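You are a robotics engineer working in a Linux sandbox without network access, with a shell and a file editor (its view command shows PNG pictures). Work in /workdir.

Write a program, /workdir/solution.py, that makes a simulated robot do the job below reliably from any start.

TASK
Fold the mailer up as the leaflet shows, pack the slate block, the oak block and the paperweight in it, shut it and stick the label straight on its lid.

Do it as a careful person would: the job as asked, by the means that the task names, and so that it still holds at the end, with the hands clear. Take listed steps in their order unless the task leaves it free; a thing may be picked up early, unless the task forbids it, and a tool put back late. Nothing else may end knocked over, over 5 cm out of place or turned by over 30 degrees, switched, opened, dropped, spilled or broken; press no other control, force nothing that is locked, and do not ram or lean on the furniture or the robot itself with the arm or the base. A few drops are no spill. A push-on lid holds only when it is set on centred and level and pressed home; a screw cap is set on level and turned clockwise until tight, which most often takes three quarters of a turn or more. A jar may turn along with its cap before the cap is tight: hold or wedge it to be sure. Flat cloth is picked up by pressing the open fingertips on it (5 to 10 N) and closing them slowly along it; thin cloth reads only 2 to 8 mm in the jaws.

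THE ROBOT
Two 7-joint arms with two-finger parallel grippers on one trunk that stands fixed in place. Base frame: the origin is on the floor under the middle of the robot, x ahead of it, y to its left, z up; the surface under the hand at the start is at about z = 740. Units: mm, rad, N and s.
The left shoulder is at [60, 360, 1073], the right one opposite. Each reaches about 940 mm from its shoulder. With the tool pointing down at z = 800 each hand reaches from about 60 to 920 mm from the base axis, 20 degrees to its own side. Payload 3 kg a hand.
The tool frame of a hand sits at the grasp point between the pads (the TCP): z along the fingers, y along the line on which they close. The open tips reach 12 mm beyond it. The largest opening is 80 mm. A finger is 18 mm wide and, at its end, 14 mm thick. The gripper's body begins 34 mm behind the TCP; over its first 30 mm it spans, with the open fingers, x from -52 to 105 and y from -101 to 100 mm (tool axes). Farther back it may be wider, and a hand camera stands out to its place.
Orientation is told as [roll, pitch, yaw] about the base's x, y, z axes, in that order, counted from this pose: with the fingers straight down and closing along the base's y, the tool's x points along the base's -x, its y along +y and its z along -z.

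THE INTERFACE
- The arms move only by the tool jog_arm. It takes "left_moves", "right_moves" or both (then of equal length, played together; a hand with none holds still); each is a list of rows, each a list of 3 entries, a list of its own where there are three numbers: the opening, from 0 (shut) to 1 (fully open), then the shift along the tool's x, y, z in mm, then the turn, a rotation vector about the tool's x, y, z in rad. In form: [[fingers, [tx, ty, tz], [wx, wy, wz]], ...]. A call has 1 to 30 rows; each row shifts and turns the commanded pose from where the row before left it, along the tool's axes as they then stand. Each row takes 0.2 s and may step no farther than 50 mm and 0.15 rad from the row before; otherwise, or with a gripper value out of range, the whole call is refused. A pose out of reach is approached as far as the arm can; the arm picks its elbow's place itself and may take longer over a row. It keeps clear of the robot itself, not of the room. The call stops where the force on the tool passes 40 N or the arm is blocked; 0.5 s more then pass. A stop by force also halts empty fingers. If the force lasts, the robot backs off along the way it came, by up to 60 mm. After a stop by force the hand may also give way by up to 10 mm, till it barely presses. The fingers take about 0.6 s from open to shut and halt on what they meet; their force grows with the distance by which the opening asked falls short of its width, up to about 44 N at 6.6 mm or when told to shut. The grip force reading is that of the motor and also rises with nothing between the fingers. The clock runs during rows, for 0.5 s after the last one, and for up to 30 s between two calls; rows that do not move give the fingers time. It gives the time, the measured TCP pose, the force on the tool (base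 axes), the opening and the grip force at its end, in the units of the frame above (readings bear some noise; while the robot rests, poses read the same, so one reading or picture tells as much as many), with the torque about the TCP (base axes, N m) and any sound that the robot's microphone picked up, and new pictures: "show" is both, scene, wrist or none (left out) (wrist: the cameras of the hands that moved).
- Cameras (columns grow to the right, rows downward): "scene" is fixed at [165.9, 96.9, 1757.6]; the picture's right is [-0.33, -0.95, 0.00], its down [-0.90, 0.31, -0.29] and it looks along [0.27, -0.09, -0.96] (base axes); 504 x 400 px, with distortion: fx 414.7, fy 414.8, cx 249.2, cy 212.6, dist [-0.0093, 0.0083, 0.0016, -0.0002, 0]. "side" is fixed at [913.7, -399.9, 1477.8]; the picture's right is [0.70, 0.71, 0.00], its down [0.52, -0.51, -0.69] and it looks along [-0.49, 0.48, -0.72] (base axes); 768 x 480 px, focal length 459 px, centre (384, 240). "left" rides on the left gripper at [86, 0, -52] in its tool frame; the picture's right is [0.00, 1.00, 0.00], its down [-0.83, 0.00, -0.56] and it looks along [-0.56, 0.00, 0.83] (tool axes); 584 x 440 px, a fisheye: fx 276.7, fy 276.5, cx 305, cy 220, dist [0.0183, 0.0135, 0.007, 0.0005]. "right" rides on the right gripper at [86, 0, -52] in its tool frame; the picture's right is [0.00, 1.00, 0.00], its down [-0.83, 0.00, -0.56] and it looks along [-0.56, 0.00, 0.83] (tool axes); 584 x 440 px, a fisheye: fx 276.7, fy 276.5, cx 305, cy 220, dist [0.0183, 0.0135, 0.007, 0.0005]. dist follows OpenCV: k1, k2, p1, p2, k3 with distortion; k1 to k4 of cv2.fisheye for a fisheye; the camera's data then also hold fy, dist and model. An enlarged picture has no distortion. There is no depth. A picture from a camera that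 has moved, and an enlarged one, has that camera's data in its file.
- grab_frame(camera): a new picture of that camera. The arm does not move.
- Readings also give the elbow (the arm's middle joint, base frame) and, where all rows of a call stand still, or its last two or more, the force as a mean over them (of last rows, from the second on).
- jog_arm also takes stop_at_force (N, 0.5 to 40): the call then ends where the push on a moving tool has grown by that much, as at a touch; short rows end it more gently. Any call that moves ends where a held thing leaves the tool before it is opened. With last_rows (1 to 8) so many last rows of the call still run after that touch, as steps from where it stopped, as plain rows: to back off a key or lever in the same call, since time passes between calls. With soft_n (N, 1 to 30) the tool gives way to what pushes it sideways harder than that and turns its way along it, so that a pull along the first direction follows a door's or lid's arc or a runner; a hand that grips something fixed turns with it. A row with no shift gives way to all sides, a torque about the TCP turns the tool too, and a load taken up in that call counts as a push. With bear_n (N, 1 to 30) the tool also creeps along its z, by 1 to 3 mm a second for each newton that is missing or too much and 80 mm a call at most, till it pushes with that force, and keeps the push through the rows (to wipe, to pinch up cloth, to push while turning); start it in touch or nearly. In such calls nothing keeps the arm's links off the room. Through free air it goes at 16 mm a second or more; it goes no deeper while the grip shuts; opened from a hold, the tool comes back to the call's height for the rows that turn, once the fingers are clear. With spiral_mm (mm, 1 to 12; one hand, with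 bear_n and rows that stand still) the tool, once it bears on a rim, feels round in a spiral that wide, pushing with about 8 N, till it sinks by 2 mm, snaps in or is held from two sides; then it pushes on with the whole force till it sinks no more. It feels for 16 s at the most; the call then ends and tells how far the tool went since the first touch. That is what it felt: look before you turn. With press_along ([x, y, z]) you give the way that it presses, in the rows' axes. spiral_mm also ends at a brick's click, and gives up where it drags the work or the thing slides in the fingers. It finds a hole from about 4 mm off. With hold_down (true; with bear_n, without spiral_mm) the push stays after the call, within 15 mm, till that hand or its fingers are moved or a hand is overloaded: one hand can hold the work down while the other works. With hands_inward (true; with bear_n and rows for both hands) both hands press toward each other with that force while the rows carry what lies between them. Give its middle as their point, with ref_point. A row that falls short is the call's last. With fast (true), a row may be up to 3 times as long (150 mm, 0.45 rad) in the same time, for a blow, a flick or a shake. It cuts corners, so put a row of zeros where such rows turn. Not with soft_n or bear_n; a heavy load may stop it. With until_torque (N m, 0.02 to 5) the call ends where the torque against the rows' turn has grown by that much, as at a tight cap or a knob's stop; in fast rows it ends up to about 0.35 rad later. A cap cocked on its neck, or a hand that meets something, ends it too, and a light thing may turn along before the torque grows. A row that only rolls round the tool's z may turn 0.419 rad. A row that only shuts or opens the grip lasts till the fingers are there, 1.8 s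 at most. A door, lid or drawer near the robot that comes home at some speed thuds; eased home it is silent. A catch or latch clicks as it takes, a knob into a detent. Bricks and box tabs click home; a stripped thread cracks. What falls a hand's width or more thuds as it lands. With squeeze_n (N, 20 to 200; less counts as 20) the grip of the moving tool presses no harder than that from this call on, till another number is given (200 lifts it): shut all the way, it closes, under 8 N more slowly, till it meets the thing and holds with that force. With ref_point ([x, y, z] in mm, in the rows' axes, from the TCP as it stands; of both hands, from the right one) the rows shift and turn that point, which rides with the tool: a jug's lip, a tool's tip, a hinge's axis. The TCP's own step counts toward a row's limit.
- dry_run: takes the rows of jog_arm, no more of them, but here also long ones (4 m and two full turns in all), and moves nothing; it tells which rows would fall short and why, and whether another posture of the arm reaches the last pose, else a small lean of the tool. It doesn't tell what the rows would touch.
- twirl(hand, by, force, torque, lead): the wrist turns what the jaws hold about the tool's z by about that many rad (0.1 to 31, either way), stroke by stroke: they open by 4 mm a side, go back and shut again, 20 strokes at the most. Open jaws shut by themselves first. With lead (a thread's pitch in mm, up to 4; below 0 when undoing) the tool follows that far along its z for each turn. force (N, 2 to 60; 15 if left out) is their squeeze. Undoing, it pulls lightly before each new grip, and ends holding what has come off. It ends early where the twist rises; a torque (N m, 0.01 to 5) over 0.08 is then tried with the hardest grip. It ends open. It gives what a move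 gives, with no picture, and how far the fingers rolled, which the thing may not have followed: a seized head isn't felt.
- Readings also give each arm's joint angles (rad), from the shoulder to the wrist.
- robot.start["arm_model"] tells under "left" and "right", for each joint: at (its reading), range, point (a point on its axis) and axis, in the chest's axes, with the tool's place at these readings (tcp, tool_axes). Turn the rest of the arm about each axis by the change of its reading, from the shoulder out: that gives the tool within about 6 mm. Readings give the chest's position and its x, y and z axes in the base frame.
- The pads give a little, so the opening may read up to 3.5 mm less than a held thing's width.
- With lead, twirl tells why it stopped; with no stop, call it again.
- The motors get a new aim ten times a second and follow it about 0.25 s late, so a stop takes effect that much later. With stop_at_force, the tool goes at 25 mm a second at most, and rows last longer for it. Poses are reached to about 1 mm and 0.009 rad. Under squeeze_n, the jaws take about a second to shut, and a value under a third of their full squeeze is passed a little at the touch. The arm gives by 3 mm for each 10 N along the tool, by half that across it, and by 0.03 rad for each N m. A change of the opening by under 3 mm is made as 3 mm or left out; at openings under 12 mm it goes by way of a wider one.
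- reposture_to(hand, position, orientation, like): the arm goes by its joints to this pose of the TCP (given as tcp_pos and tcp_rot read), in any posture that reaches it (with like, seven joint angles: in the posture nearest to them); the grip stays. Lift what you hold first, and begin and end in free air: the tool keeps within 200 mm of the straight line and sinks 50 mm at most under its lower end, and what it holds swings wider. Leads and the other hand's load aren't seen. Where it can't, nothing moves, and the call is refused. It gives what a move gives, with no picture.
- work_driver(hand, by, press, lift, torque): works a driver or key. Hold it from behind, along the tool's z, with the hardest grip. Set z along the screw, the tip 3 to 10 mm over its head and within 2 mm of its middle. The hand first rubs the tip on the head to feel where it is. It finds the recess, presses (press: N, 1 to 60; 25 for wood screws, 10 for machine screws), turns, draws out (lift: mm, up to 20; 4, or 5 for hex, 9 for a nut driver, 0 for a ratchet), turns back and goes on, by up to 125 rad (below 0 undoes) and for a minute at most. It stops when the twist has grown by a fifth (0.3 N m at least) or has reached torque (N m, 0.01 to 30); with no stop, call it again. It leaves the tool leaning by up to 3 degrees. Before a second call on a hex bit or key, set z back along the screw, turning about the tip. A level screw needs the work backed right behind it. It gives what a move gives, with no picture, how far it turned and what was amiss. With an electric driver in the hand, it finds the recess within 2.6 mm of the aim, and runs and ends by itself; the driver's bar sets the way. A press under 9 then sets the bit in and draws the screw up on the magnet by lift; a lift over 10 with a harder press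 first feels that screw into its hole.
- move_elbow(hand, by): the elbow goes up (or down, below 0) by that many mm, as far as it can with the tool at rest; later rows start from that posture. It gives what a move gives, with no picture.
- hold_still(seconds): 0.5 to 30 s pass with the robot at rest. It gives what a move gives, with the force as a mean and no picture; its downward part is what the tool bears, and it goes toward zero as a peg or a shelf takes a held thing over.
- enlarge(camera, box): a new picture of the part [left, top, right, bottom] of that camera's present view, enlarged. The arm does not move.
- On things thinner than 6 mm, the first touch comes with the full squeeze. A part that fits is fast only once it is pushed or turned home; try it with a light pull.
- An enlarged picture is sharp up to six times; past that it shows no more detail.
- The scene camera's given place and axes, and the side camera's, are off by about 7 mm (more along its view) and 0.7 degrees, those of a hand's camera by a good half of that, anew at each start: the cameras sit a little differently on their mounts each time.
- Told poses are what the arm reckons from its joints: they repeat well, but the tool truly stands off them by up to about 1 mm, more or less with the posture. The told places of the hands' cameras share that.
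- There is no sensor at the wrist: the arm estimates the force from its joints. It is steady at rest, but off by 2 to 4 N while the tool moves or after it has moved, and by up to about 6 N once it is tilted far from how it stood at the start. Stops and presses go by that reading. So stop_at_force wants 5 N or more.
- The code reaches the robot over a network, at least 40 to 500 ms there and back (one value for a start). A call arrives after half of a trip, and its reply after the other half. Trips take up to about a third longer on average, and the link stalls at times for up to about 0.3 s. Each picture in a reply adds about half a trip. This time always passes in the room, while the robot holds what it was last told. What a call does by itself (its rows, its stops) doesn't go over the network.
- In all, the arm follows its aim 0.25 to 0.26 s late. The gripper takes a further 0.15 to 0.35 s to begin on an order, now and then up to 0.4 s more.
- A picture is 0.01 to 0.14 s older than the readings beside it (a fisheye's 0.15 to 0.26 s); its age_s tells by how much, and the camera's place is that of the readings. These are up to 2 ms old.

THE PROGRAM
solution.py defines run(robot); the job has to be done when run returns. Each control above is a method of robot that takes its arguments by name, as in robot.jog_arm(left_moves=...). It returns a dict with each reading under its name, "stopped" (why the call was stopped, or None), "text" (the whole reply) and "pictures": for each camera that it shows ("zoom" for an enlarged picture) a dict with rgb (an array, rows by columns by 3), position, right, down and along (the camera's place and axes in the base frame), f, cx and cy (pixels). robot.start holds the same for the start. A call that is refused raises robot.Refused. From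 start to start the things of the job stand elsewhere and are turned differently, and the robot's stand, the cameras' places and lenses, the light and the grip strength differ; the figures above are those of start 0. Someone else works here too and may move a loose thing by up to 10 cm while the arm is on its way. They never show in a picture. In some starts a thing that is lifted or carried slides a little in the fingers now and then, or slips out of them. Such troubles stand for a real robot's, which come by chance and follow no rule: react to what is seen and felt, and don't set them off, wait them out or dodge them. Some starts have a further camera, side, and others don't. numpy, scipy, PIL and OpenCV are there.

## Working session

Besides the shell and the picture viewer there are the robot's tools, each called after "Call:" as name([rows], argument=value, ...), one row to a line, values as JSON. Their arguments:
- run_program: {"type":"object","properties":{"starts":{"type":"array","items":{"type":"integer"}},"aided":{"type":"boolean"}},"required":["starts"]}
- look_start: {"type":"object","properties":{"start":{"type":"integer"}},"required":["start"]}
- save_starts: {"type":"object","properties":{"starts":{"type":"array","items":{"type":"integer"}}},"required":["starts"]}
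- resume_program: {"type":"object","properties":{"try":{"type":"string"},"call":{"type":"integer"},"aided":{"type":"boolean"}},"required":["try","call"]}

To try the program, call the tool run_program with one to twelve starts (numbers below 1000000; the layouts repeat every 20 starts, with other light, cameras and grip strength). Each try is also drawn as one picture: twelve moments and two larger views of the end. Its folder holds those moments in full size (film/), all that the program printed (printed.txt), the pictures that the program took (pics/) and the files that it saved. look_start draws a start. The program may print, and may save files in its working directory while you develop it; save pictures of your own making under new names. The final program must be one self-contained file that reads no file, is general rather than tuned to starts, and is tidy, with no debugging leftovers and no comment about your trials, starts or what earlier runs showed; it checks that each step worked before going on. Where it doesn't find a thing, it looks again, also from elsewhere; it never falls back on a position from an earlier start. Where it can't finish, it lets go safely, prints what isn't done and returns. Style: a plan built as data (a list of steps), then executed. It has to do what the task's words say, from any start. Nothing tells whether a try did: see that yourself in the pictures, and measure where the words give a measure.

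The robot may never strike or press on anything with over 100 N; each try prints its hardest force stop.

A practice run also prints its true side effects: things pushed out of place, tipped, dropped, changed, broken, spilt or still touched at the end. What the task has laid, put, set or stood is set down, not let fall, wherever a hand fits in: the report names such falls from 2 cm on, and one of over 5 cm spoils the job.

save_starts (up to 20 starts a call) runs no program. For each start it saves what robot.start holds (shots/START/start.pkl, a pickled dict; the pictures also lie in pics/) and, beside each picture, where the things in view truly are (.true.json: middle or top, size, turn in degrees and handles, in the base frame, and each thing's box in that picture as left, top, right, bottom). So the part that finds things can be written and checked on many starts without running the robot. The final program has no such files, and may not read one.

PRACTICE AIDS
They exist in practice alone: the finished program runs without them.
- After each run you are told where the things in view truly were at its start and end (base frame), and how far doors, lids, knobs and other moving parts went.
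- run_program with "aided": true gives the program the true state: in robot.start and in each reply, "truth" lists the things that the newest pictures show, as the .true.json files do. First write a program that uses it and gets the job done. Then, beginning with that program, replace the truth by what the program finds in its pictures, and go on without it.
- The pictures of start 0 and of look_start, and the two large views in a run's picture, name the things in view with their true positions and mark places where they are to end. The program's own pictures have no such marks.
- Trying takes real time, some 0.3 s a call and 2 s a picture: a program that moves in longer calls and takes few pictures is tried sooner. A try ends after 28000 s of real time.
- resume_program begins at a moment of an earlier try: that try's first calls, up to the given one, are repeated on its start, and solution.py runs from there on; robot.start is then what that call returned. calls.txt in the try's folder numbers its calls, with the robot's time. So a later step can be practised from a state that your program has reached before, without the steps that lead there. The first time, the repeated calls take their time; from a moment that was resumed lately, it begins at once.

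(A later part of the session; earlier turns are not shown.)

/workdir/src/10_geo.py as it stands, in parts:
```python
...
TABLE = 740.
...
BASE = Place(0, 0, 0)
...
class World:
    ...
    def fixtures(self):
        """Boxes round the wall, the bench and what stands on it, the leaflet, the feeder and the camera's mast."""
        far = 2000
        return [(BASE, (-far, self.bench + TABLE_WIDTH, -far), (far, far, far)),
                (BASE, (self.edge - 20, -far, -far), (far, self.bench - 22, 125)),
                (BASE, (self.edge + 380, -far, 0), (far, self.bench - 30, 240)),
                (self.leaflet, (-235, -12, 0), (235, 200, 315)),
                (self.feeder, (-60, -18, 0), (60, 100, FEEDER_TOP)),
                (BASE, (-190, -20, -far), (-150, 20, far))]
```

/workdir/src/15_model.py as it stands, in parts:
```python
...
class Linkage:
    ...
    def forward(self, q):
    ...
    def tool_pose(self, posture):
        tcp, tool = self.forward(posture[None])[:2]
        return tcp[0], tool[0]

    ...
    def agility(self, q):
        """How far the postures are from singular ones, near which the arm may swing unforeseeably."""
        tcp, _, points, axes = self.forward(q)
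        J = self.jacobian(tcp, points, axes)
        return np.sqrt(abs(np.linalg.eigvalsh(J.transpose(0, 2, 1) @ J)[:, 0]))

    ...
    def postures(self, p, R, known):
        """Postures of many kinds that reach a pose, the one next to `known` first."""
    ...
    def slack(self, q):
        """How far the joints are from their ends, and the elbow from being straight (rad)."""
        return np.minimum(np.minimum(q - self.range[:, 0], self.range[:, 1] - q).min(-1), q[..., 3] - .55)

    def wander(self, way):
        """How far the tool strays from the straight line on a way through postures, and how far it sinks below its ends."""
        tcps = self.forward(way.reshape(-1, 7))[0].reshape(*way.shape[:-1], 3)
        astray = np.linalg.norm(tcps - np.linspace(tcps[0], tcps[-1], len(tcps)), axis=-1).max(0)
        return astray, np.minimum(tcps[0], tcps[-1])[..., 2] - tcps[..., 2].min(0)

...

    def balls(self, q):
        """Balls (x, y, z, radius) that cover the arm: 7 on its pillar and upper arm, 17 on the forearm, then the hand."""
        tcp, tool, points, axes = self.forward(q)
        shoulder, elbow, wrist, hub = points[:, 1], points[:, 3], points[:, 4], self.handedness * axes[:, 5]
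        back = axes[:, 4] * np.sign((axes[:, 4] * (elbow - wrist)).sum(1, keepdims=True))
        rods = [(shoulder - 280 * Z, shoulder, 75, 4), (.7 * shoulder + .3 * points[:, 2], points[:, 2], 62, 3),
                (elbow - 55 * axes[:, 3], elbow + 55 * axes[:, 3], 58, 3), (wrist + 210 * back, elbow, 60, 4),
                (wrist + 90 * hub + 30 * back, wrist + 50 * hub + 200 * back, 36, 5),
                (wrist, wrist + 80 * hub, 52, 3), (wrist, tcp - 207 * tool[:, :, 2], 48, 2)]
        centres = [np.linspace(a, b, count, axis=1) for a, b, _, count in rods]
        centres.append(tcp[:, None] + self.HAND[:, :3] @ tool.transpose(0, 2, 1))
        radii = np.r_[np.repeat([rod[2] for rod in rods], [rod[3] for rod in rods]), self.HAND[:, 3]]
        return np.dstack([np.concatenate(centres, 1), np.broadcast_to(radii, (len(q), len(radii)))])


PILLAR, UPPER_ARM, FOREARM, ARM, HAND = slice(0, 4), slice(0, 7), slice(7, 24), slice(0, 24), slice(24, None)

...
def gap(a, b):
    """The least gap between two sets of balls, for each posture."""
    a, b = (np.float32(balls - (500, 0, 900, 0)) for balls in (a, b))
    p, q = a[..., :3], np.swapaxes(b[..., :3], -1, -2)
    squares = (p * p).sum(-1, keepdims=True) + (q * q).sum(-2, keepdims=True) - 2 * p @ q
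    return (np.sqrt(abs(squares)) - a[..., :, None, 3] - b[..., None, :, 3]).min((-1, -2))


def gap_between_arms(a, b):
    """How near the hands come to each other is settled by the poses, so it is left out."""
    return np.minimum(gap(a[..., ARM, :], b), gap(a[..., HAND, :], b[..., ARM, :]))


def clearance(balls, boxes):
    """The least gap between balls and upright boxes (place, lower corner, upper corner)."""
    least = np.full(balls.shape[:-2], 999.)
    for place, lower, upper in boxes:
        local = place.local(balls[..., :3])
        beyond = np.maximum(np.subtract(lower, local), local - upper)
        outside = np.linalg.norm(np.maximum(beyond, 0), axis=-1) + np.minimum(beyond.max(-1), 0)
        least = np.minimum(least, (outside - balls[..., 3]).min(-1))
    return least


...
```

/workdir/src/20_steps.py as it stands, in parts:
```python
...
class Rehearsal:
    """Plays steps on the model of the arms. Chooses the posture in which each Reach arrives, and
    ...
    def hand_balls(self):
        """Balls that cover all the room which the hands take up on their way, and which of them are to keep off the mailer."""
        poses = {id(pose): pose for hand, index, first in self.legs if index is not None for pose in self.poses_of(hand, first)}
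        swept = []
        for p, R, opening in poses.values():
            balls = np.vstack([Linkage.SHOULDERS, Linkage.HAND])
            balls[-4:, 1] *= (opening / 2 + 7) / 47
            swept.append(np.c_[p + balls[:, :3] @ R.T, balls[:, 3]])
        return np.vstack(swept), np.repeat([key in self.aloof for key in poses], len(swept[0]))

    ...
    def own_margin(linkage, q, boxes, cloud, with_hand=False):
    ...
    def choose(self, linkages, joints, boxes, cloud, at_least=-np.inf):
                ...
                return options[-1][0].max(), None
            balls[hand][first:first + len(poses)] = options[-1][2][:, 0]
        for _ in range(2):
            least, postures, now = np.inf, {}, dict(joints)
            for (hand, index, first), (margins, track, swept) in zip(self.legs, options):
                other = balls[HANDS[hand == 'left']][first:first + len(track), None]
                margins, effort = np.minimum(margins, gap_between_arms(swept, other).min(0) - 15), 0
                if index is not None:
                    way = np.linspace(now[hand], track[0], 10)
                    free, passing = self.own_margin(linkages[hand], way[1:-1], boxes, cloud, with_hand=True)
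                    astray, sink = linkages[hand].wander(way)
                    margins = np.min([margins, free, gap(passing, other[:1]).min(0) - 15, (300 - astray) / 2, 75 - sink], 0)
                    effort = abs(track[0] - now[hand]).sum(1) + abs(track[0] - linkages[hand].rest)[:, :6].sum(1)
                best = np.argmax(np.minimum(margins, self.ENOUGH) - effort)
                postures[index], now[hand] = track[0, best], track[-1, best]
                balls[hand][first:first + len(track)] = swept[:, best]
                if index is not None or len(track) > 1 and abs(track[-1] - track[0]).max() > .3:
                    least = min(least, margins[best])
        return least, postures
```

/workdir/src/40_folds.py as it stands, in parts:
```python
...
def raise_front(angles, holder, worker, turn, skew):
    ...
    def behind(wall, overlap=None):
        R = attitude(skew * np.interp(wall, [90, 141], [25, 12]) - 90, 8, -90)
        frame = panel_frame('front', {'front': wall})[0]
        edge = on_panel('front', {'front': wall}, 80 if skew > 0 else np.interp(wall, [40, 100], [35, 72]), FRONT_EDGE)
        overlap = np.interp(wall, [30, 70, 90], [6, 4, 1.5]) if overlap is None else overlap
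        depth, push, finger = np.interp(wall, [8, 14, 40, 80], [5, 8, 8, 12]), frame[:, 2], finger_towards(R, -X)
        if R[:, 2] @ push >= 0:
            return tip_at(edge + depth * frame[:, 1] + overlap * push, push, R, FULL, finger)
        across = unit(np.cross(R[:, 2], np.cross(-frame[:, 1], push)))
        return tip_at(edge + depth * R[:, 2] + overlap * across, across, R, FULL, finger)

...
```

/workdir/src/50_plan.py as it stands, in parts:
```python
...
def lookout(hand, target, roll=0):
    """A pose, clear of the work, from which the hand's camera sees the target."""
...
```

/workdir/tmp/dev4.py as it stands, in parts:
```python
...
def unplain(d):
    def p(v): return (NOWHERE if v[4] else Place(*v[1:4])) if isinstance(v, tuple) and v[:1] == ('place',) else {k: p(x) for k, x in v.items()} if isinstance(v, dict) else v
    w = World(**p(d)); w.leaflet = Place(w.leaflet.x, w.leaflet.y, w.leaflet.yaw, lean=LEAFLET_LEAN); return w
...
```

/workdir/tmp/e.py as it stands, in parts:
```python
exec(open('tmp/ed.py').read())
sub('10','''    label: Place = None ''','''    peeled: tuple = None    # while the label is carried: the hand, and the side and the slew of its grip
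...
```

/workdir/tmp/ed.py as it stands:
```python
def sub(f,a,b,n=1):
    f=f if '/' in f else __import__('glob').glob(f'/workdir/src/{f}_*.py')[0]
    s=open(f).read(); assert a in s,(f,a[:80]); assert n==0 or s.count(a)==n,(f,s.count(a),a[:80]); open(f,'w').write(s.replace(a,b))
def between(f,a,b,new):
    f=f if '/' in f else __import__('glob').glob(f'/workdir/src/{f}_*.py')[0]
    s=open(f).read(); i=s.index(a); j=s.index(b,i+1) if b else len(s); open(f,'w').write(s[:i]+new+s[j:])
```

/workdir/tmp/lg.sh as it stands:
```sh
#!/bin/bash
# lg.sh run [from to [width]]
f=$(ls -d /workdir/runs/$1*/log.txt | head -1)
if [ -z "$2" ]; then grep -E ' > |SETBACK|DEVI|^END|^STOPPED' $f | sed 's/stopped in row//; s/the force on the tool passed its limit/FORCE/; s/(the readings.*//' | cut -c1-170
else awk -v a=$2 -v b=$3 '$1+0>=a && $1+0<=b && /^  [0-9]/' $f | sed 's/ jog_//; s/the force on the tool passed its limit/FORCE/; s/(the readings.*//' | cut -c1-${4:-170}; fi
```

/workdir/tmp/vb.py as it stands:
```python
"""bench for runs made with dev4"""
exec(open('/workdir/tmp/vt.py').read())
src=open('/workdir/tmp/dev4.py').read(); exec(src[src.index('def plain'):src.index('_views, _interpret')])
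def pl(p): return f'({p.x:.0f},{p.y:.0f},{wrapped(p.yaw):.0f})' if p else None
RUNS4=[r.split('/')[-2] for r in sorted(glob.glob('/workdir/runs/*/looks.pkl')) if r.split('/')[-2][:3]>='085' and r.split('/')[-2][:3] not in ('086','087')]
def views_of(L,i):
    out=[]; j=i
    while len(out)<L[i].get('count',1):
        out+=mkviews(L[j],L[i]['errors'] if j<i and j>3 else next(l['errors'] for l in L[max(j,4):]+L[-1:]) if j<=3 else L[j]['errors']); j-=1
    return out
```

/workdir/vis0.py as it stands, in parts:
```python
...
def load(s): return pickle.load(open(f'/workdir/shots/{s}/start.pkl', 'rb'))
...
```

```bash
cd /workdir && cat > tmp/b1.py <<'EOF'
exec(open('/workdir/tmp/vb.py').read())
w=unplain(pickle.load(open('runs/088_start111/w391.pkl','rb'))['world']); print(w.edge,w.bench,pl(w.leaflet),pl(w.feeder),{n:pl(p) for n,p in w.blocks.items()})
L=LINKS['left']
for q in ([-2.26, 0.59, 2.26, 2.61, 0.24, 0.98, 0.04],[-2.31, 0.74, 2.33, 2.66, -0.15,.96,-.7],[-2.4, 0.76, 2.42, 2.69, -0.24, 0.96, -1.07]):
    b=L.balls(np.array([q]))[0]; print([round(float(clearance(b[FOREARM],[f]))) for f in w.fixtures()],[round(float(clearance(b[UPPER_ARM],[f]))) for f in w.fixtures()]); print(b[4:24].round().astype(int).tolist())
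EOF
python3 tmp/b1.py; grep -A14 '^357 t' runs/088_start111/log.txt | cut -c1-200;  grep -A4 '^391 t' runs/088_start111/log.txt | cut -c1-200; tmp/lg.sh 088_start111 392 421 200 | cut -c1-190; grep -h 'raise the front wall' runs/08[0-8]*/log.txt | grep -c ',-1 m'
```

```text
200.0 -255.0 (800,130,-99) (536,456,-116) {'slate block': '(605,-145,0)', 'oak block': '(305,-95,0)', 'paperweight': '(780,480,0)'}
[25, 680, 660, 488, 347, 407] [77, 573, 753, 682, 361, 325]
[[27, 401, 1152, 62], [-12, 448, 1244, 62], [-52, 496, 1336, 62], [21, 453, 1388, 58], [25, 503, 1365, 58], [30, 552, 1341, 58], [212, 469, 1331, 60], [150, 480, 1343, 60], [87, 491, 1354, 60], [25, 503, 1365, 60], [358, 338, 1288, 36], [324, 360, 1305, 36], [291, 382, 1322, 36], [257, 404, 1339, 36], [223, 426, 1355, 36], [375, 400, 1219, 52], [378, 368, 1242, 52], [381, 336, 1266, 52], [375, 400, 1219, 48], [463, 401, 1209, 48]]
[3, 679, 674, 530, 390, 420] [55, 573, 753, 682, 361, 325]
[[17, 407, 1143, 62], [-33, 462, 1225, 62], [-83, 518, 1306, 62], [-19, 480, 1372, 58], [-11, 527, 1345, 58], [-3, 574, 1318, 58], [177, 486, 1330, 60], [114, 500, 1335, 60], [52, 513, 1340, 60], [-11, 527, 1345, 60], [302, 335, 1285, 36], [270, 361, 1300, 36], [238, 386, 1315, 36], [206, 412, 1330, 36], [173, 438, 1345, 36], [347, 405, 1238, 52], [338, 369, 1253, 52], [328, 333, 1268, 52], [347, 405, 1238, 48], [432, 387, 1248, 48]]
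[12, 674, 676, 548, 403, 404] [66, 573, 753, 682, 361, 325]
[[12, 404, 1142, 62], [-44, 456, 1222, 62], [-100, 507, 1302, 62], [-39, 469, 1370, 58], [-30, 517, 1345, 58], [-22, 565, 1320, 58], [158, 479, 1335, 60], [95, 491, 1338, 60], [32, 504, 1342, 60], [-30, 517, 1345, 60], [282, 329, 1281, 36], [250, 354, 1297, 36], [217, 379, 1313, 36], [185, 404, 1328, 36], [152, 429, 1344, 36], [332, 402, 1246, 52], [321, 365, 1256, 52], [310, 328, 1266, 52], [332, 402, 1246, 48], [416, 380, 1259, 48]]
357 t=758 (550,100,-78) [F=89 B=89 rI=90] > fold the left ears in  -1,r,l m=-17 (3r 1s)
       leftNone {'box0': 8} q=[-2.3, 0.8, 2.4, 2.7, -0.4, 1.0, -0.9]
       left5 {'box4': 24, 'way box0': 22} q=[-2.3, 0.2, 2.2, 2.5, 1.0, 0.9, 1.1]
       left26 {'box0': 8, 'way box0': 14} q=[-2.4, 0.8, 2.4, 2.7, -0.3, 0.9, -0.7]
       hands vs boxes [115, 162, 119, 176, -25, 521]
  358 1R repo t=764 [rI=88 F=89] m[550, 101, 741],-78,0 l[0,0,0]w80 r[2,0,0]w80
  359 1R jog_ t=767 [rI=88 F=89 B=88] m[550, 101, 741],-78,0 l[0,-1,0]w80 r[2,0,-1]w50@[74.8,-67.9,95.4]
  360 2M jog_ t=769 [F=89 rI=88 B=88] m[550, 101, 741],-78,0 l[0,-1,-1]w80 r[1,0,-1]w50@[53.3,-52.4,50.1]
  361 3M jog_ t=770 [F=89 rI=88 B=88] m[550, 101, 742],-78,0 l[0,-1,-1]w80 r[1,0,-1]w3@[53.4,-52.6,50.1]
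  362 5R repo t=773 [F=89 rI=88 B=88] m[550, 101, 742],-78,0 l[1,0,1]w80 r[1,1,-2]w3
  363 5R repo t=775 [F=89 rI=88 B=88] m[550, 101, 742],-78,0 l[2,0,1]w80 r[1,1,-2]w3
  364 5R jog_ t=778 [F=89 rI=88] m[550, 101, 742],-78,0 l[1,1,0]w72@[-171.7,27.2,46.5] r[2,0,-1]w3
   SETBACK call 364 step 5R: stopped in row 9 (left hand): the force on the tool passed its limit at 40 N (the readings are from after the stop); the commanded pose is now the mea
  365 5R jog_ t=780 [F=89 rI=88] m[550, 101, 742],-78,0 l[1,0,1]w80@[-171.8,27.0,46.8] r[2,0,-1]w3
  366 5R jog_ t=782 [F=89 rI=88 B=88] m[550, 101, 742],-78,0 l[1,0,2]w80@[-220.3,26.9,81.9] r[1,0,0]w3
391 t=846 (489,70,-90) [F=89 B=89 rI=90 lBe=-3] > fold the left ears in  -1,r,l m=1 (3r 1s)
       left5 {'box4': 24} q=[-2.5, 0.2, 2.4, 2.4, 1.0, 1.1, 1.0]
       left26 {'box0': 11, 'way box0': 25} q=[-2.4, 0.8, 2.4, 2.7, -0.2, 1.0, -1.1]
       hands vs boxes [136, 142, 118, 193, 6, 464]
  392 1R repo t=852 [rI=88 F=89] m[490, 71, 741],-90,0 l[0,0,0]w80 r[1,0,0]w80
  392 1R repo t=852 [rI=88 F=89] m[490, 71, 741],-90,0 l[0,0,0]w80 r[1,0,0]w80
  393 1R t=855 [rI=88 F=89 B=88] m[490, 71, 741],-90,0 l[0,1,0]w80 r[1,0,0]w50@[74.2,-68.8,94.9]
  394 2M t=857 [F=89 rI=88 B=88] m[490, 71, 741],-90,0 l[0,0,0]w80 r[1,1,0]w50@[53.0,-52.8,50.0]
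  395 3M t=858 [F=89 rI=88 B=88] m[489, 71, 742],-90,0 l[0,0,0]w80 r[1,1,0]w3@[53.0,-51.9,50.2]
  396 5R repo t=861 [F=89 rI=88 B=88] m[489, 71, 742],-90,0 l[1,0,1]w80 r[3,0,0]w3
  397 5R repo t=863 [F=89 rI=88 B=88] m[489, 71, 742],-90,0 l[2,-1,1]w80 r[3,0,-1]w3
  398 5R t=866 [F=89 rI=88] m[489, 71, 742],-90,0 l[0,-1,0]w72@[-171.9,27.0,35.4] r[1,-1,-1]w3
  399 6M t=867 [F=89 rI=88] m[489, 71, 742],-90,0 l[1,-1,1]w72@[-126.7,26.7,24.8] r[1,0,-1]w3
  400 7M t=869 [lBe=92 F=90 rI=88] m[488, 71, 742],-90,1 l[-2,-2,1]w30@[-114.9,1.5,24.5] r[2,0,0]w3
  401 8M t=872 [F=90 rI=88 lBe=46] m[489, 71, 742],-90,1 l[1,1,2]w48@[-176.2,7.8,25.1] r[1,0,-1]w3
  402 9M t=874 [F=90 rI=88 B=90] m[489, 71, 742],-90,1 l[2,-1,1]w0@[-124.1,-87.6,25.0] r[2,0,-1]w3
  403 10M t=877 [lFe=90 F=90 lBe=46 rI=88] m[490, 70, 742],-90,1 l[0,-2,1]w0@[-106.7,-22.7,25.1] r[1,1,1]w3
  404 11M t=880 [F=90 rI=88 lFe=44] m[489, 71, 742],-90,1 l[0,0,1]w0@[-170.0,-45.7,25.3] r[2,0,0]w3
  405 12M t=881 [F=90 lBe=46 rI=88 lFe=44] m[489, 71, 742],-90,1 l[2,0,2]w70@[-159.0,2.6,24.7] r[1,0,0]w3
  406 13M t=883 [lBe=46 lFe=44 F=90 rI=88] m[489, 71, 742],-90,1 l[1,-1,2]w70@[-126.5,0.4,25.1] r[1,0,0]w3
  407 14M t=884 [lBe=59 lFe=61 F=90 rI=88] m[489, 70, 742],-90,1 l[1,-3,2]w50@[-122.1,0.6,25.1] r[1,1,0]w3
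  408 15M t=886 [lBe=84 lFe=85 F=90 rI=88] m[489, 70, 742],-90,1 l[0,-3,1]w30@[-109.8,0.6,25.4] r[2,2,0]w3
  409 16M t=887 [lFe=110 lBe=109 F=90 rI=88] m[490, 69, 742],-91,1 l[1,-4,2]w21@[-96.6,-1.8,25.3] r[2,3,0]w3
  410 17M t=888 [lFe=132 lBe=130 F=90 rI=88] m[490, 69, 742],-91,1 l[1,-5,1]w20@[-83.4,-2.5,25.0] r[2,3,0]w3
  411 18M t=890 [lBe=149 lFe=147 F=89 rI=88] m[489, 71, 742],-90,0 l[2,0,1]w40@[-79.9,0.3,24.9] r[2,0,0]w3
  412 19M t=891 [lBe=161 lFe=160 F=89 rI=88] m[489, 70, 742],-90,0 l[0,-3,2]w55@[-79.1,0.4,25.0] r[3,3,1]w3
  413 20W hold t=900 [lBe=162 lFe=160 F=89 rI=88] m[489, 70, 742],-90,0 l[0,-4,2]w55 r[3,3,1]w3
  414 21M t=901 [lFe=132 lBe=132 F=89 rI=88] m[489, 70, 742],-90,0 l[1,0,1]w19@[-81.5,0.1,25.0] r[2,1,0]w3
  415 22M t=904 [F=89 rI=88] m[489, 70, 742],-90,0 l[2,1,2]w19@[-184.1,-0.1,84.6] r[2,0,0]w3
  416 23M t=906 [F=89 rI=88] m[489, 70, 741],-90,0 l[2,1,2]w19 r[2,0,0]w50@[52.2,-52.2,50.2]
  417 24M t=908 [rI=88 F=89 lFe=95] m[489, 70, 741],-90,0 l[2,0,1]w19 r[1,0,0]w50@[75.6,-67.6,100.1]
  418 26R t=909 [rI=88 F=89 B=88] m[489, 70, 741],-90,0 l[1,0,2]w19@[-184.4,0.2,300.2] r[1,1,-1]w50
  419 26R repo t=912 [rI=88 F=89 B=88] m[489, 70, 741],-90,0 l[0,0,1]w19 r[2,1,-1]w50
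  420 26R repo t=914 [rI=88 F=89 B=88] m[489, 70, 741],-90,0 l[-1,0,2]w19 r[1,1,-1]w50 NOTE the left forearm leant on something, up to 16 N / stopped (left hand): the arm was blocked (forear
  421 26R repo t=916 [rI=88 F=89 B=88] m[489, 70, 741],-90,0 l[2,0,1]w19 r[1,0,-1]w50
7
```

View /workdir/runs/088_start111/film.png

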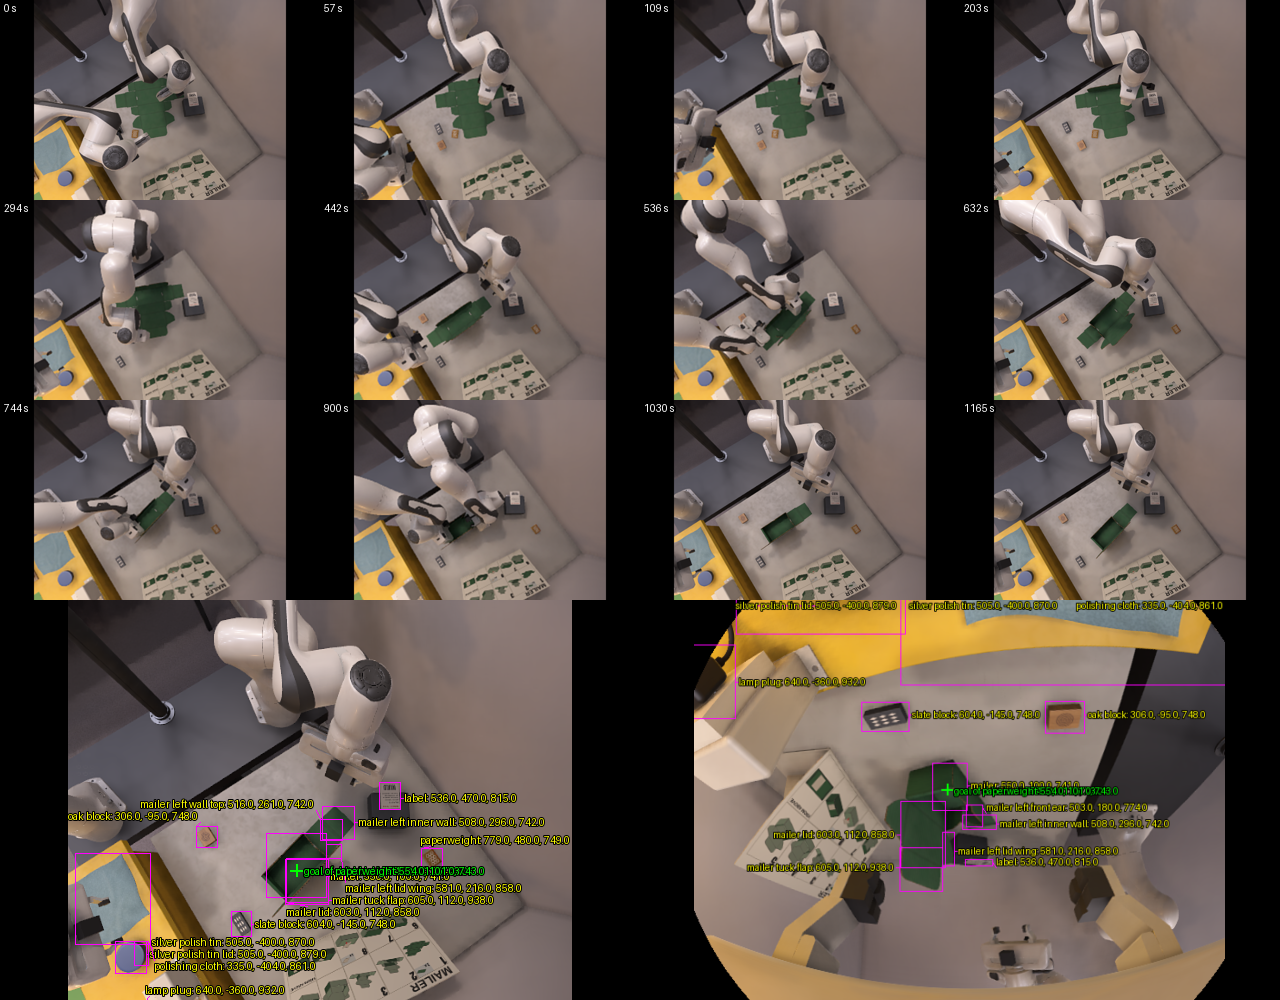

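```bash
cd /workdir && cat > tmp/b1.py <<'EOF'
exec(open('/workdir/tmp/vb.py').read())
np.set_printoptions(precision=2)
w=unplain(pickle.load(open('runs/088_start111/w391.pkl','rb'))['world'])
L=LINKS['left']; print(L.range.T)
q0=np.array([-2.26, 0.59, 2.26, 2.61, 0.24, 0.98, 0.04]); q0=np.array([-2.2,.2,2.1,2.4,1.0,1.0,1.0])
pose=BASE.pose(lookout('left',w.mailer)); P=L.postures(*pose[:2],q0); boxes=w.fixtures(); cloud=cKDTree([Z])
m,b=Rehearsal.own_margin(L,P[None],boxes,cloud)
way=np.linspace(q0,P,10); free,_=Rehearsal.own_margin(L,way[1:-1],boxes,cloud,True); a,s=L.wander(way)
for i,q in enumerate(P): print(q,round(m[i]),round(free[i]),round(a[i]),round(s[i]),round(300*(L.agility(q[None])[0]-.07)),round(200*L.slack(q)))
EOF
python3 tmp/b1.py; cat tmp/fake3.py; cat fakeall.sh; cat tmp/model.py | cut -c1-200
```

```text
[[-2.86 -1.73 -2.86  0.1  -2.86 -0.58 -3.65]
 [ 2.86  1.73  2.86  3.04  2.86  3.12  2.08]]
[-2.3   0.83  2.33  2.69 -0.34  0.99 -0.98] -13 -3 28 1 129 70
[ 0.32 -0.61 -0.32  2.7   0.14  0.95 -1.36] 68 75 128 119 137 68
[-1.93  1.26  2.07  2.63 -0.82  1.27 -0.6 ] -102 -89 58 0 145 81
[ 2.09  0.93 -2.27  2.61  0.97  1.44 -2.03] 86 -38 355 308 137 86
[ 0.96 -0.93 -0.91  2.67 -0.48  1.04 -0.87] -43 29 121 112 133 72
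[ 1.23 -1.29 -1.08  2.63 -0.85  1.3  -0.58] -105 -52 161 110 146 82
[ 0.64 -0.71 -0.63  2.7  -0.13  0.95 -1.15] 34 75 128 116 127 68
[ 1.43 -1.64 -1.09  2.59 -1.07  1.6  -0.4 ] -110 -98 238 107 145 17
[-1.12 -0.99  0.91  2.6   1.01  1.51 -2.07] 87 89 137 127 138 87
[-1.71  1.64  2.05  2.59 -1.07  1.6  -0.4 ] -110 -112 103 0 145 17
[-0.86 -0.79  0.74  2.63  0.84  1.3  -1.93] 82 87 130 122 136 82
[ 2.58  0.65 -2.64  2.65  0.67  1.14 -1.79] 44 -2 314 279 139 44
[-0.27 -0.59  0.25  2.67  0.51  1.05 -1.66] 73 79 128 119 142 73
"""kinematic stand-in for checks of planning: python3 tmp/fake3.py layouts..."""
import sys, glob, os
sys.path.insert(0, '/workdir'); os.chdir('/workdir/tmp')
import vis0
exec(''.join(open(f).read() for f in sorted(glob.glob('/workdir/src/[1-6]*.py'))) + open('/workdir/tmp/dev4.py').read().replace("pickle.dump(dict(world","(dict(world").replace(", open(f'w{CALLS[0]}.pkl', 'wb'))",')') + open('/workdir/tmp/model.py').read() + open('/workdir/tmp/layouts.py').read())
class Fake:
    class Refused(Exception): pass
    def __init__(s, n):
        s.start = vis0.load(n); s.r = dict(s.start); s.K = {h: Linkage(s.start, h) for h in HANDS}; s.r['text'] = ''; s.r['stopped'] = None
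    def put(s, h, q, p, R):
        s.r[h + '_joint angles'] = q; s.r[h + '_tcp_pos'] = p; s.r[h + '_tcp_rot'] = Rotation.from_matrix(R @ DOWN).as_euler('xyz')
    def jog_arm(s, **kw):
        s.r['stopped'] = None
        for h in HANDS:
            p, R = vec(*s.r[h + '_tcp_pos']), Rotation.from_euler('xyz', s.r[h + '_tcp_rot']).as_matrix() @ DOWN; q = vec(*s.r[h + '_joint angles'])
            for o, d, w in kw.get(h + '_moves', []):
                assert np.linalg.norm(d) <= 50 and np.linalg.norm(w) <= .15
                p = p + R @ d; R = R @ Rotation.from_rotvec(w).as_matrix(); q = s.K[h].follow(q[None], p, R)[0][0]; s.r['t'] += .2 / sum(k.endswith('moves') for k in kw)
            s.put(h, q, p, R)
        s.r['t'] += .7; return dict(s.r)
    def reposture_to(s, hand, position, orientation, like):
        s.r['stopped'] = None; s.r['t'] += 3
        s.put(hand, vec(*like), vec(*position), Rotation.from_euler('xyz', orientation).as_matrix() @ DOWN); return dict(s.r)
    def hold_still(s, seconds): s.r['t'] += seconds; return dict(s.r)
def world_of(n):
    T = vis0.truth(n)
    return World(place_of(T['mailer']), dict.fromkeys(HINGES, 0.), {b: place_of(T[b]) for b in BLOCKS}, place_of(T['label']), EDGE[n], BENCH.get(n, -355), Place(*LEAF[n], lean=27))
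class Eyes:
    def __init__(s, *a): s.errors = 0
    def survey(s, job): job.world = world_of(N); job.go_to_lookouts(job.world); return job.world
    def look(s, job, likely, other): return likely
Arms.call = _call; THINGS = type('D', (dict,), {'update': lambda *a: 0})(); LOUD[0] = True
Job.call = lambda s, f: None
Job.press = lambda s, *a: None
Job.touch = lambda s, h, p: s.move({h: [p]}, 5)
if __name__ == '__main__':
    for N in map(int, sys.argv[1:]):
        LOG = open(f'/workdir/tmp/fake_{N}.log', 'w'); print('--- layout', N); run(Fake(N))
#!/bin/bash
cd /workdir; export OMP_NUM_THREADS=1 OPENBLAS_NUM_THREADS=1
for n in ${@:-$(seq 0 19)}; do echo $n; done | xargs -P 2 -I{} sh -c 'python3 tmp/fake3.py {} > tmp/fake_{}.out 2>&1'
MODEL = b'\x80\x04\x95\xad\x06\x00\x00\x00\x00\x00\x00}\x94(\x8c\x04left\x94}\x94(\x8c\x02at\x94]\x94(G?\xd0\x12\xd7s\x18\xfcPG\xbf\xc8\xd2\n\xfa/\x05\xa7G?\xb9\xb11e\xd3\x99pG@\x03\xf98\x9bR\x00~G?\x
def explain(job, steps, postures, boxes, cloud):
    """which margin is the least on each leg"""
    r = Rehearsal(steps, job.arms.aim); out = []; now = job.arms.joints(); tracks = {h: [None] * len(r.frames) for h in HANDS}; legs = []
    for hand, index, first in r.legs:
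        L = job.linkages[hand]; q = (now[hand] if index is None else postures[index])[None]; q0 = q[0]; qs = []; worst = 0
        for i, pose in enumerate(r.poses_of(hand, first)):
            a, miss = L.follow(q, *pose[:2]); worst = max(worst, abs(a - q).max() / .7, miss[0] / 25); q = a; qs.append(q[0]); tracks[hand][first + i] = q[0]
        legs.append((hand, index, first, np.array(qs), worst, now[hand])); now[hand] = q[0]
    for hand, index, first, qs, worst, before in legs:
        L = job.linkages[hand]; o = HANDS[hand == 'left']; ob = job.linkages[o].balls(np.array(tracks[o][first:first + len(qs)]))
        def parts(qs, sl, ob):
            b = L.balls(qs); s = np.minimum(qs - L.range[:, 0], L.range[:, 1] - qs).min(0)
            d = {f'q{s.argmin() + 1}': 200 * s.min(), 'straight': 200 * (qs[:, 3].min() - .55), 'cloud': cloud_clearance(b[:, sl], cloud).min(), 'table': (b[:, sl, 2] - b[:, sl, 3]).min() - TABLE,
                 'self': gap(b[:, UPPER_ARM], b[:, FOREARM.stop - 5:]).min() - 20, 'other': (gap_between_arms(b, ob) if sl == FOREARM else gap(b, ob)).min() - 15}
            d.update({f'box{i}': clearance(b[:, sl], [x]).min() for i, x in enumerate(boxes)}); return d
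        d = parts(qs, FOREARM, ob); d['strain'] = 80 * (1 - worst); d['sv'] = 300 * (L.agility(qs).min() - .07); d['hands'] = gap(L.balls(qs)[:, 24:39], ob[:, 24:39]).min()
        if index is not None: d.update({'way ' + k: v for k, v in parts(np.linspace(before, qs[0], 7)[1:-1], slice(7, None), ob[:1]).items()})
        low = {k: round(v) for k, v in d.items() if v < 25}
        if low: out.append(f'{hand}{index} {low} q={qs[0].round(1).tolist()}')
    return out
```

```bash
cd /workdir && cp -r src old/src_v6 && grep -A12 'raise the front wall.*,-1 m' runs/08[0-8]*/log.txt | grep -E 'raise the front|SETBACK' | cut -c1-170; grep -h 'raise the front wall' tmp/fake_*.out | grep -c ',-1 m'; for r in 104 106 107 110 114 118; do echo == $r; tmp/lg.sh 088_start$r | awk '/SETBACK|DEVI/{print substr($0,1,130); next} {m=$0; sub(/.* m=/,"",m); if (m+0<12) print substr($0,1,150)}'; done
```

```text
runs/080_start23/log.txt:45 t=76 (643,215,-35) [F=14] > raise the front wall  1,l,r,0,-1 m=25 (5r 1s)
runs/083_start23/log.txt:1 t=77 (643,215,-35) [F=14] > raise the front wall  1,l,r,0,-1 m=25 (5r 2s)
runs/085_start3/log.txt:46 t=88 (643,215,-35) [F=14] > raise the front wall  1,l,r,0,-1 m=25 (5r 1s)
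runs/088_start119/log.txt:52 t=97 (379,52,-72) [F=14] > raise the front wall  1,l,r,0,-1 m=25 (5r 1s)
runs/088_start119/log.txt-   SETBACK call 63 step 5M: stopped in row 8 (right hand): the force on the tool passed its limit at 40 N (the readings are from after the stop)
runs/088_start119/log.txt:77 t=141 (379,52,-72) [F=14] > raise the front wall  -1,r,l,0,-1 m=24 (8r 2s)
runs/088_start119/log.txt-   SETBACK call 84 step 2R: a pose was out of reach
runs/088_start119/log.txt:98 t=181 (379,52,-72) [F=14] > raise the front wall  1,l,r,25,-1 m=25 (13r 4s)
runs/088_start119/log.txt:124 t=229 (379,52,-72) [F=14] > raise the front wall  -1,r,l,25,-1 m=25 (16r 4s)
runs/088_start119/log.txt-   SETBACK call 131 step 2R: a pose was out of reach
2
== 104
== 106
   SETBACK call 81 step 6C: the right jaws shut to 0 mm
== 107
431 t=919 (529,34,-88) [F=89 B=89 rI=90 lI=90] > pack the paperweight  r,180,140.0 m=9 (10r 3s)
== 110
== 114
== 118
401 t=812 (487,79,-91) [F=89 B=89 rI=90 lI=90] > pack the slate block  r,0,140.0 m=0 (417r 34s)
   SETBACK call 431 step 6C: the right jaws shut to 0 mm
```

```bash
cd /workdir && cat > tmp/p1.py <<'EOF'
exec(open('tmp/ed.py').read())
# ---- geometry: the robot's own stand
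sub('10','''the leaflet, the feeder and the camera's mast."""''','''the leaflet, the feeder, the robot's stand and its mast."""''')
sub('10','''                (BASE, (-190, -20, -far), (-150, 20, far))]''','''                (BASE, (-far, -far, -far), (185, far, 15)),
                (BASE, (-190, -20, -far), (-150, 20, far))]''')
# ---- ways between postures
between('15','    def wander(self, way):','    def balls(self, q):','''    def way(self, start, ends, count):
        """Postures on the ways from one to each of several others: straight in the joints, but with the tool kept up."""
        q = np.linspace(start, ends, count).reshape(-1, 7)
        lowest = np.tile(np.minimum(self.forward(ends)[0][:, 2], self.tool_pose(start)[0][2]), count)
        for _ in range(2):
            tcp, _, points, axes = self.forward(q)
            rise = np.cross(axes, tcp[:, None] - points)[..., 2]
            q = q + rise * (np.maximum(lowest - tcp[:, 2], 0) / (rise ** 2).sum(1))[:, None]
        return q.reshape(count, -1, 7)

    def wander(self, way):
        """How far the tool strays from the straight line on a way through postures, and how far it sinks below its ends."""
        tcps = self.forward(way.reshape(-1, 7))[0].reshape(*way.shape[:-1], 3)
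        astray = np.linalg.norm(tcps - np.linspace(tcps[0], tcps[-1], len(tcps)), axis=-1).max(0)
        return astray, np.minimum(tcps[0], tcps[-1])[..., 2] - tcps[..., 2].min(0)

    def stations(self, start, end):
        """Postures on the way between two, so close together that the controller takes no other way."""
        for count in range(1, 7):
            stops = self.way(start, end[None], count + 1)[:, 0]
            astray, sink = self.wander(np.linspace(stops[:-1], stops[1:], 9))
            if astray.max() < 130 and sink.max() < 25 and abs(end - start).max() < 1.3 * count:
                break
        return stops[1:-1]

''')
between('15','def gap_between_arms(a, b):','def clearance(','''def gap_between_arms(a, b):
    """How near the hands come to each other at the work is settled by the poses, so it counts only high above it."""
    aloft = np.maximum(a[..., FINGERS, 2].mean(-1), b[..., FINGERS, 2].mean(-1)) > TABLE + 290
    hands = np.where(aloft, gap(a[..., HAND, :], b[..., HAND, :]) + 10, np.inf)
    return np.min([gap(a[..., ARM, :], b), gap(a[..., HAND, :], b[..., ARM, :]), hands], 0)


''')
sub('15','PILLAR, UPPER_ARM, FOREARM, ARM, HAND = slice(0, 4), slice(0, 7), slice(7, 24), slice(0, 24), slice(24, None)',
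 'PILLAR, UPPER_ARM, FOREARM, ARM, HAND, FINGERS = slice(0, 4), slice(0, 7), slice(7, 24), slice(0, 24), slice(24, None), slice(-4, None)')
sub('20','balls[-4:, 1] *=','balls[FINGERS, 1] *=')
sub('20','''                    way = np.linspace(now[hand], track[0], 10)
                    free, passing = self.own_margin(linkages[hand], way[1:-1], boxes, cloud, with_hand=True)
                    astray, sink = linkages[hand].wander(way)
                    margins = np.min([margins, free, gap(passing, other[:1]).min(0) - 15, (300 - astray) / 2, 75 - sink], 0)
''','''                    way = linkages[hand].way(now[hand], track[0], 10)
                    free, passing = self.own_margin(linkages[hand], way[1:-1], boxes, cloud, with_hand=True)
                    astray = linkages[hand].wander(way)[0]
                    margins = np.min([margins, free, gap(passing, other[:1]).min(0) - 15, (300 - astray) / 2], 0)
''')
# ---- front wall
sub('40',"[25, 12]) - 90, 8, -90)","[25, 12]) - 90, 8, -90 if skew > 0 else -122)")
sub('./tmp/model.py',"np.linspace(before, qs[0], 7)[1:-1]","L.way(before, qs[:1], 7)[1:-1, 0]")
EOF
python3 tmp/p1.py && grep -n "fixtures()\[" -r src tmp/*.py | head
```

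```text
tmp/t2.py:11:  if R and R[0][0]<10: p=R[0][2]; print('   ',[round(float(clearance(p.reach,[b]))) for b in w.fixtures()[::4]],explain(job,p.steps,p.postures,w.fixtures(),cKDTree(w.mailer.points(mailer_points(w.angles)))))
```

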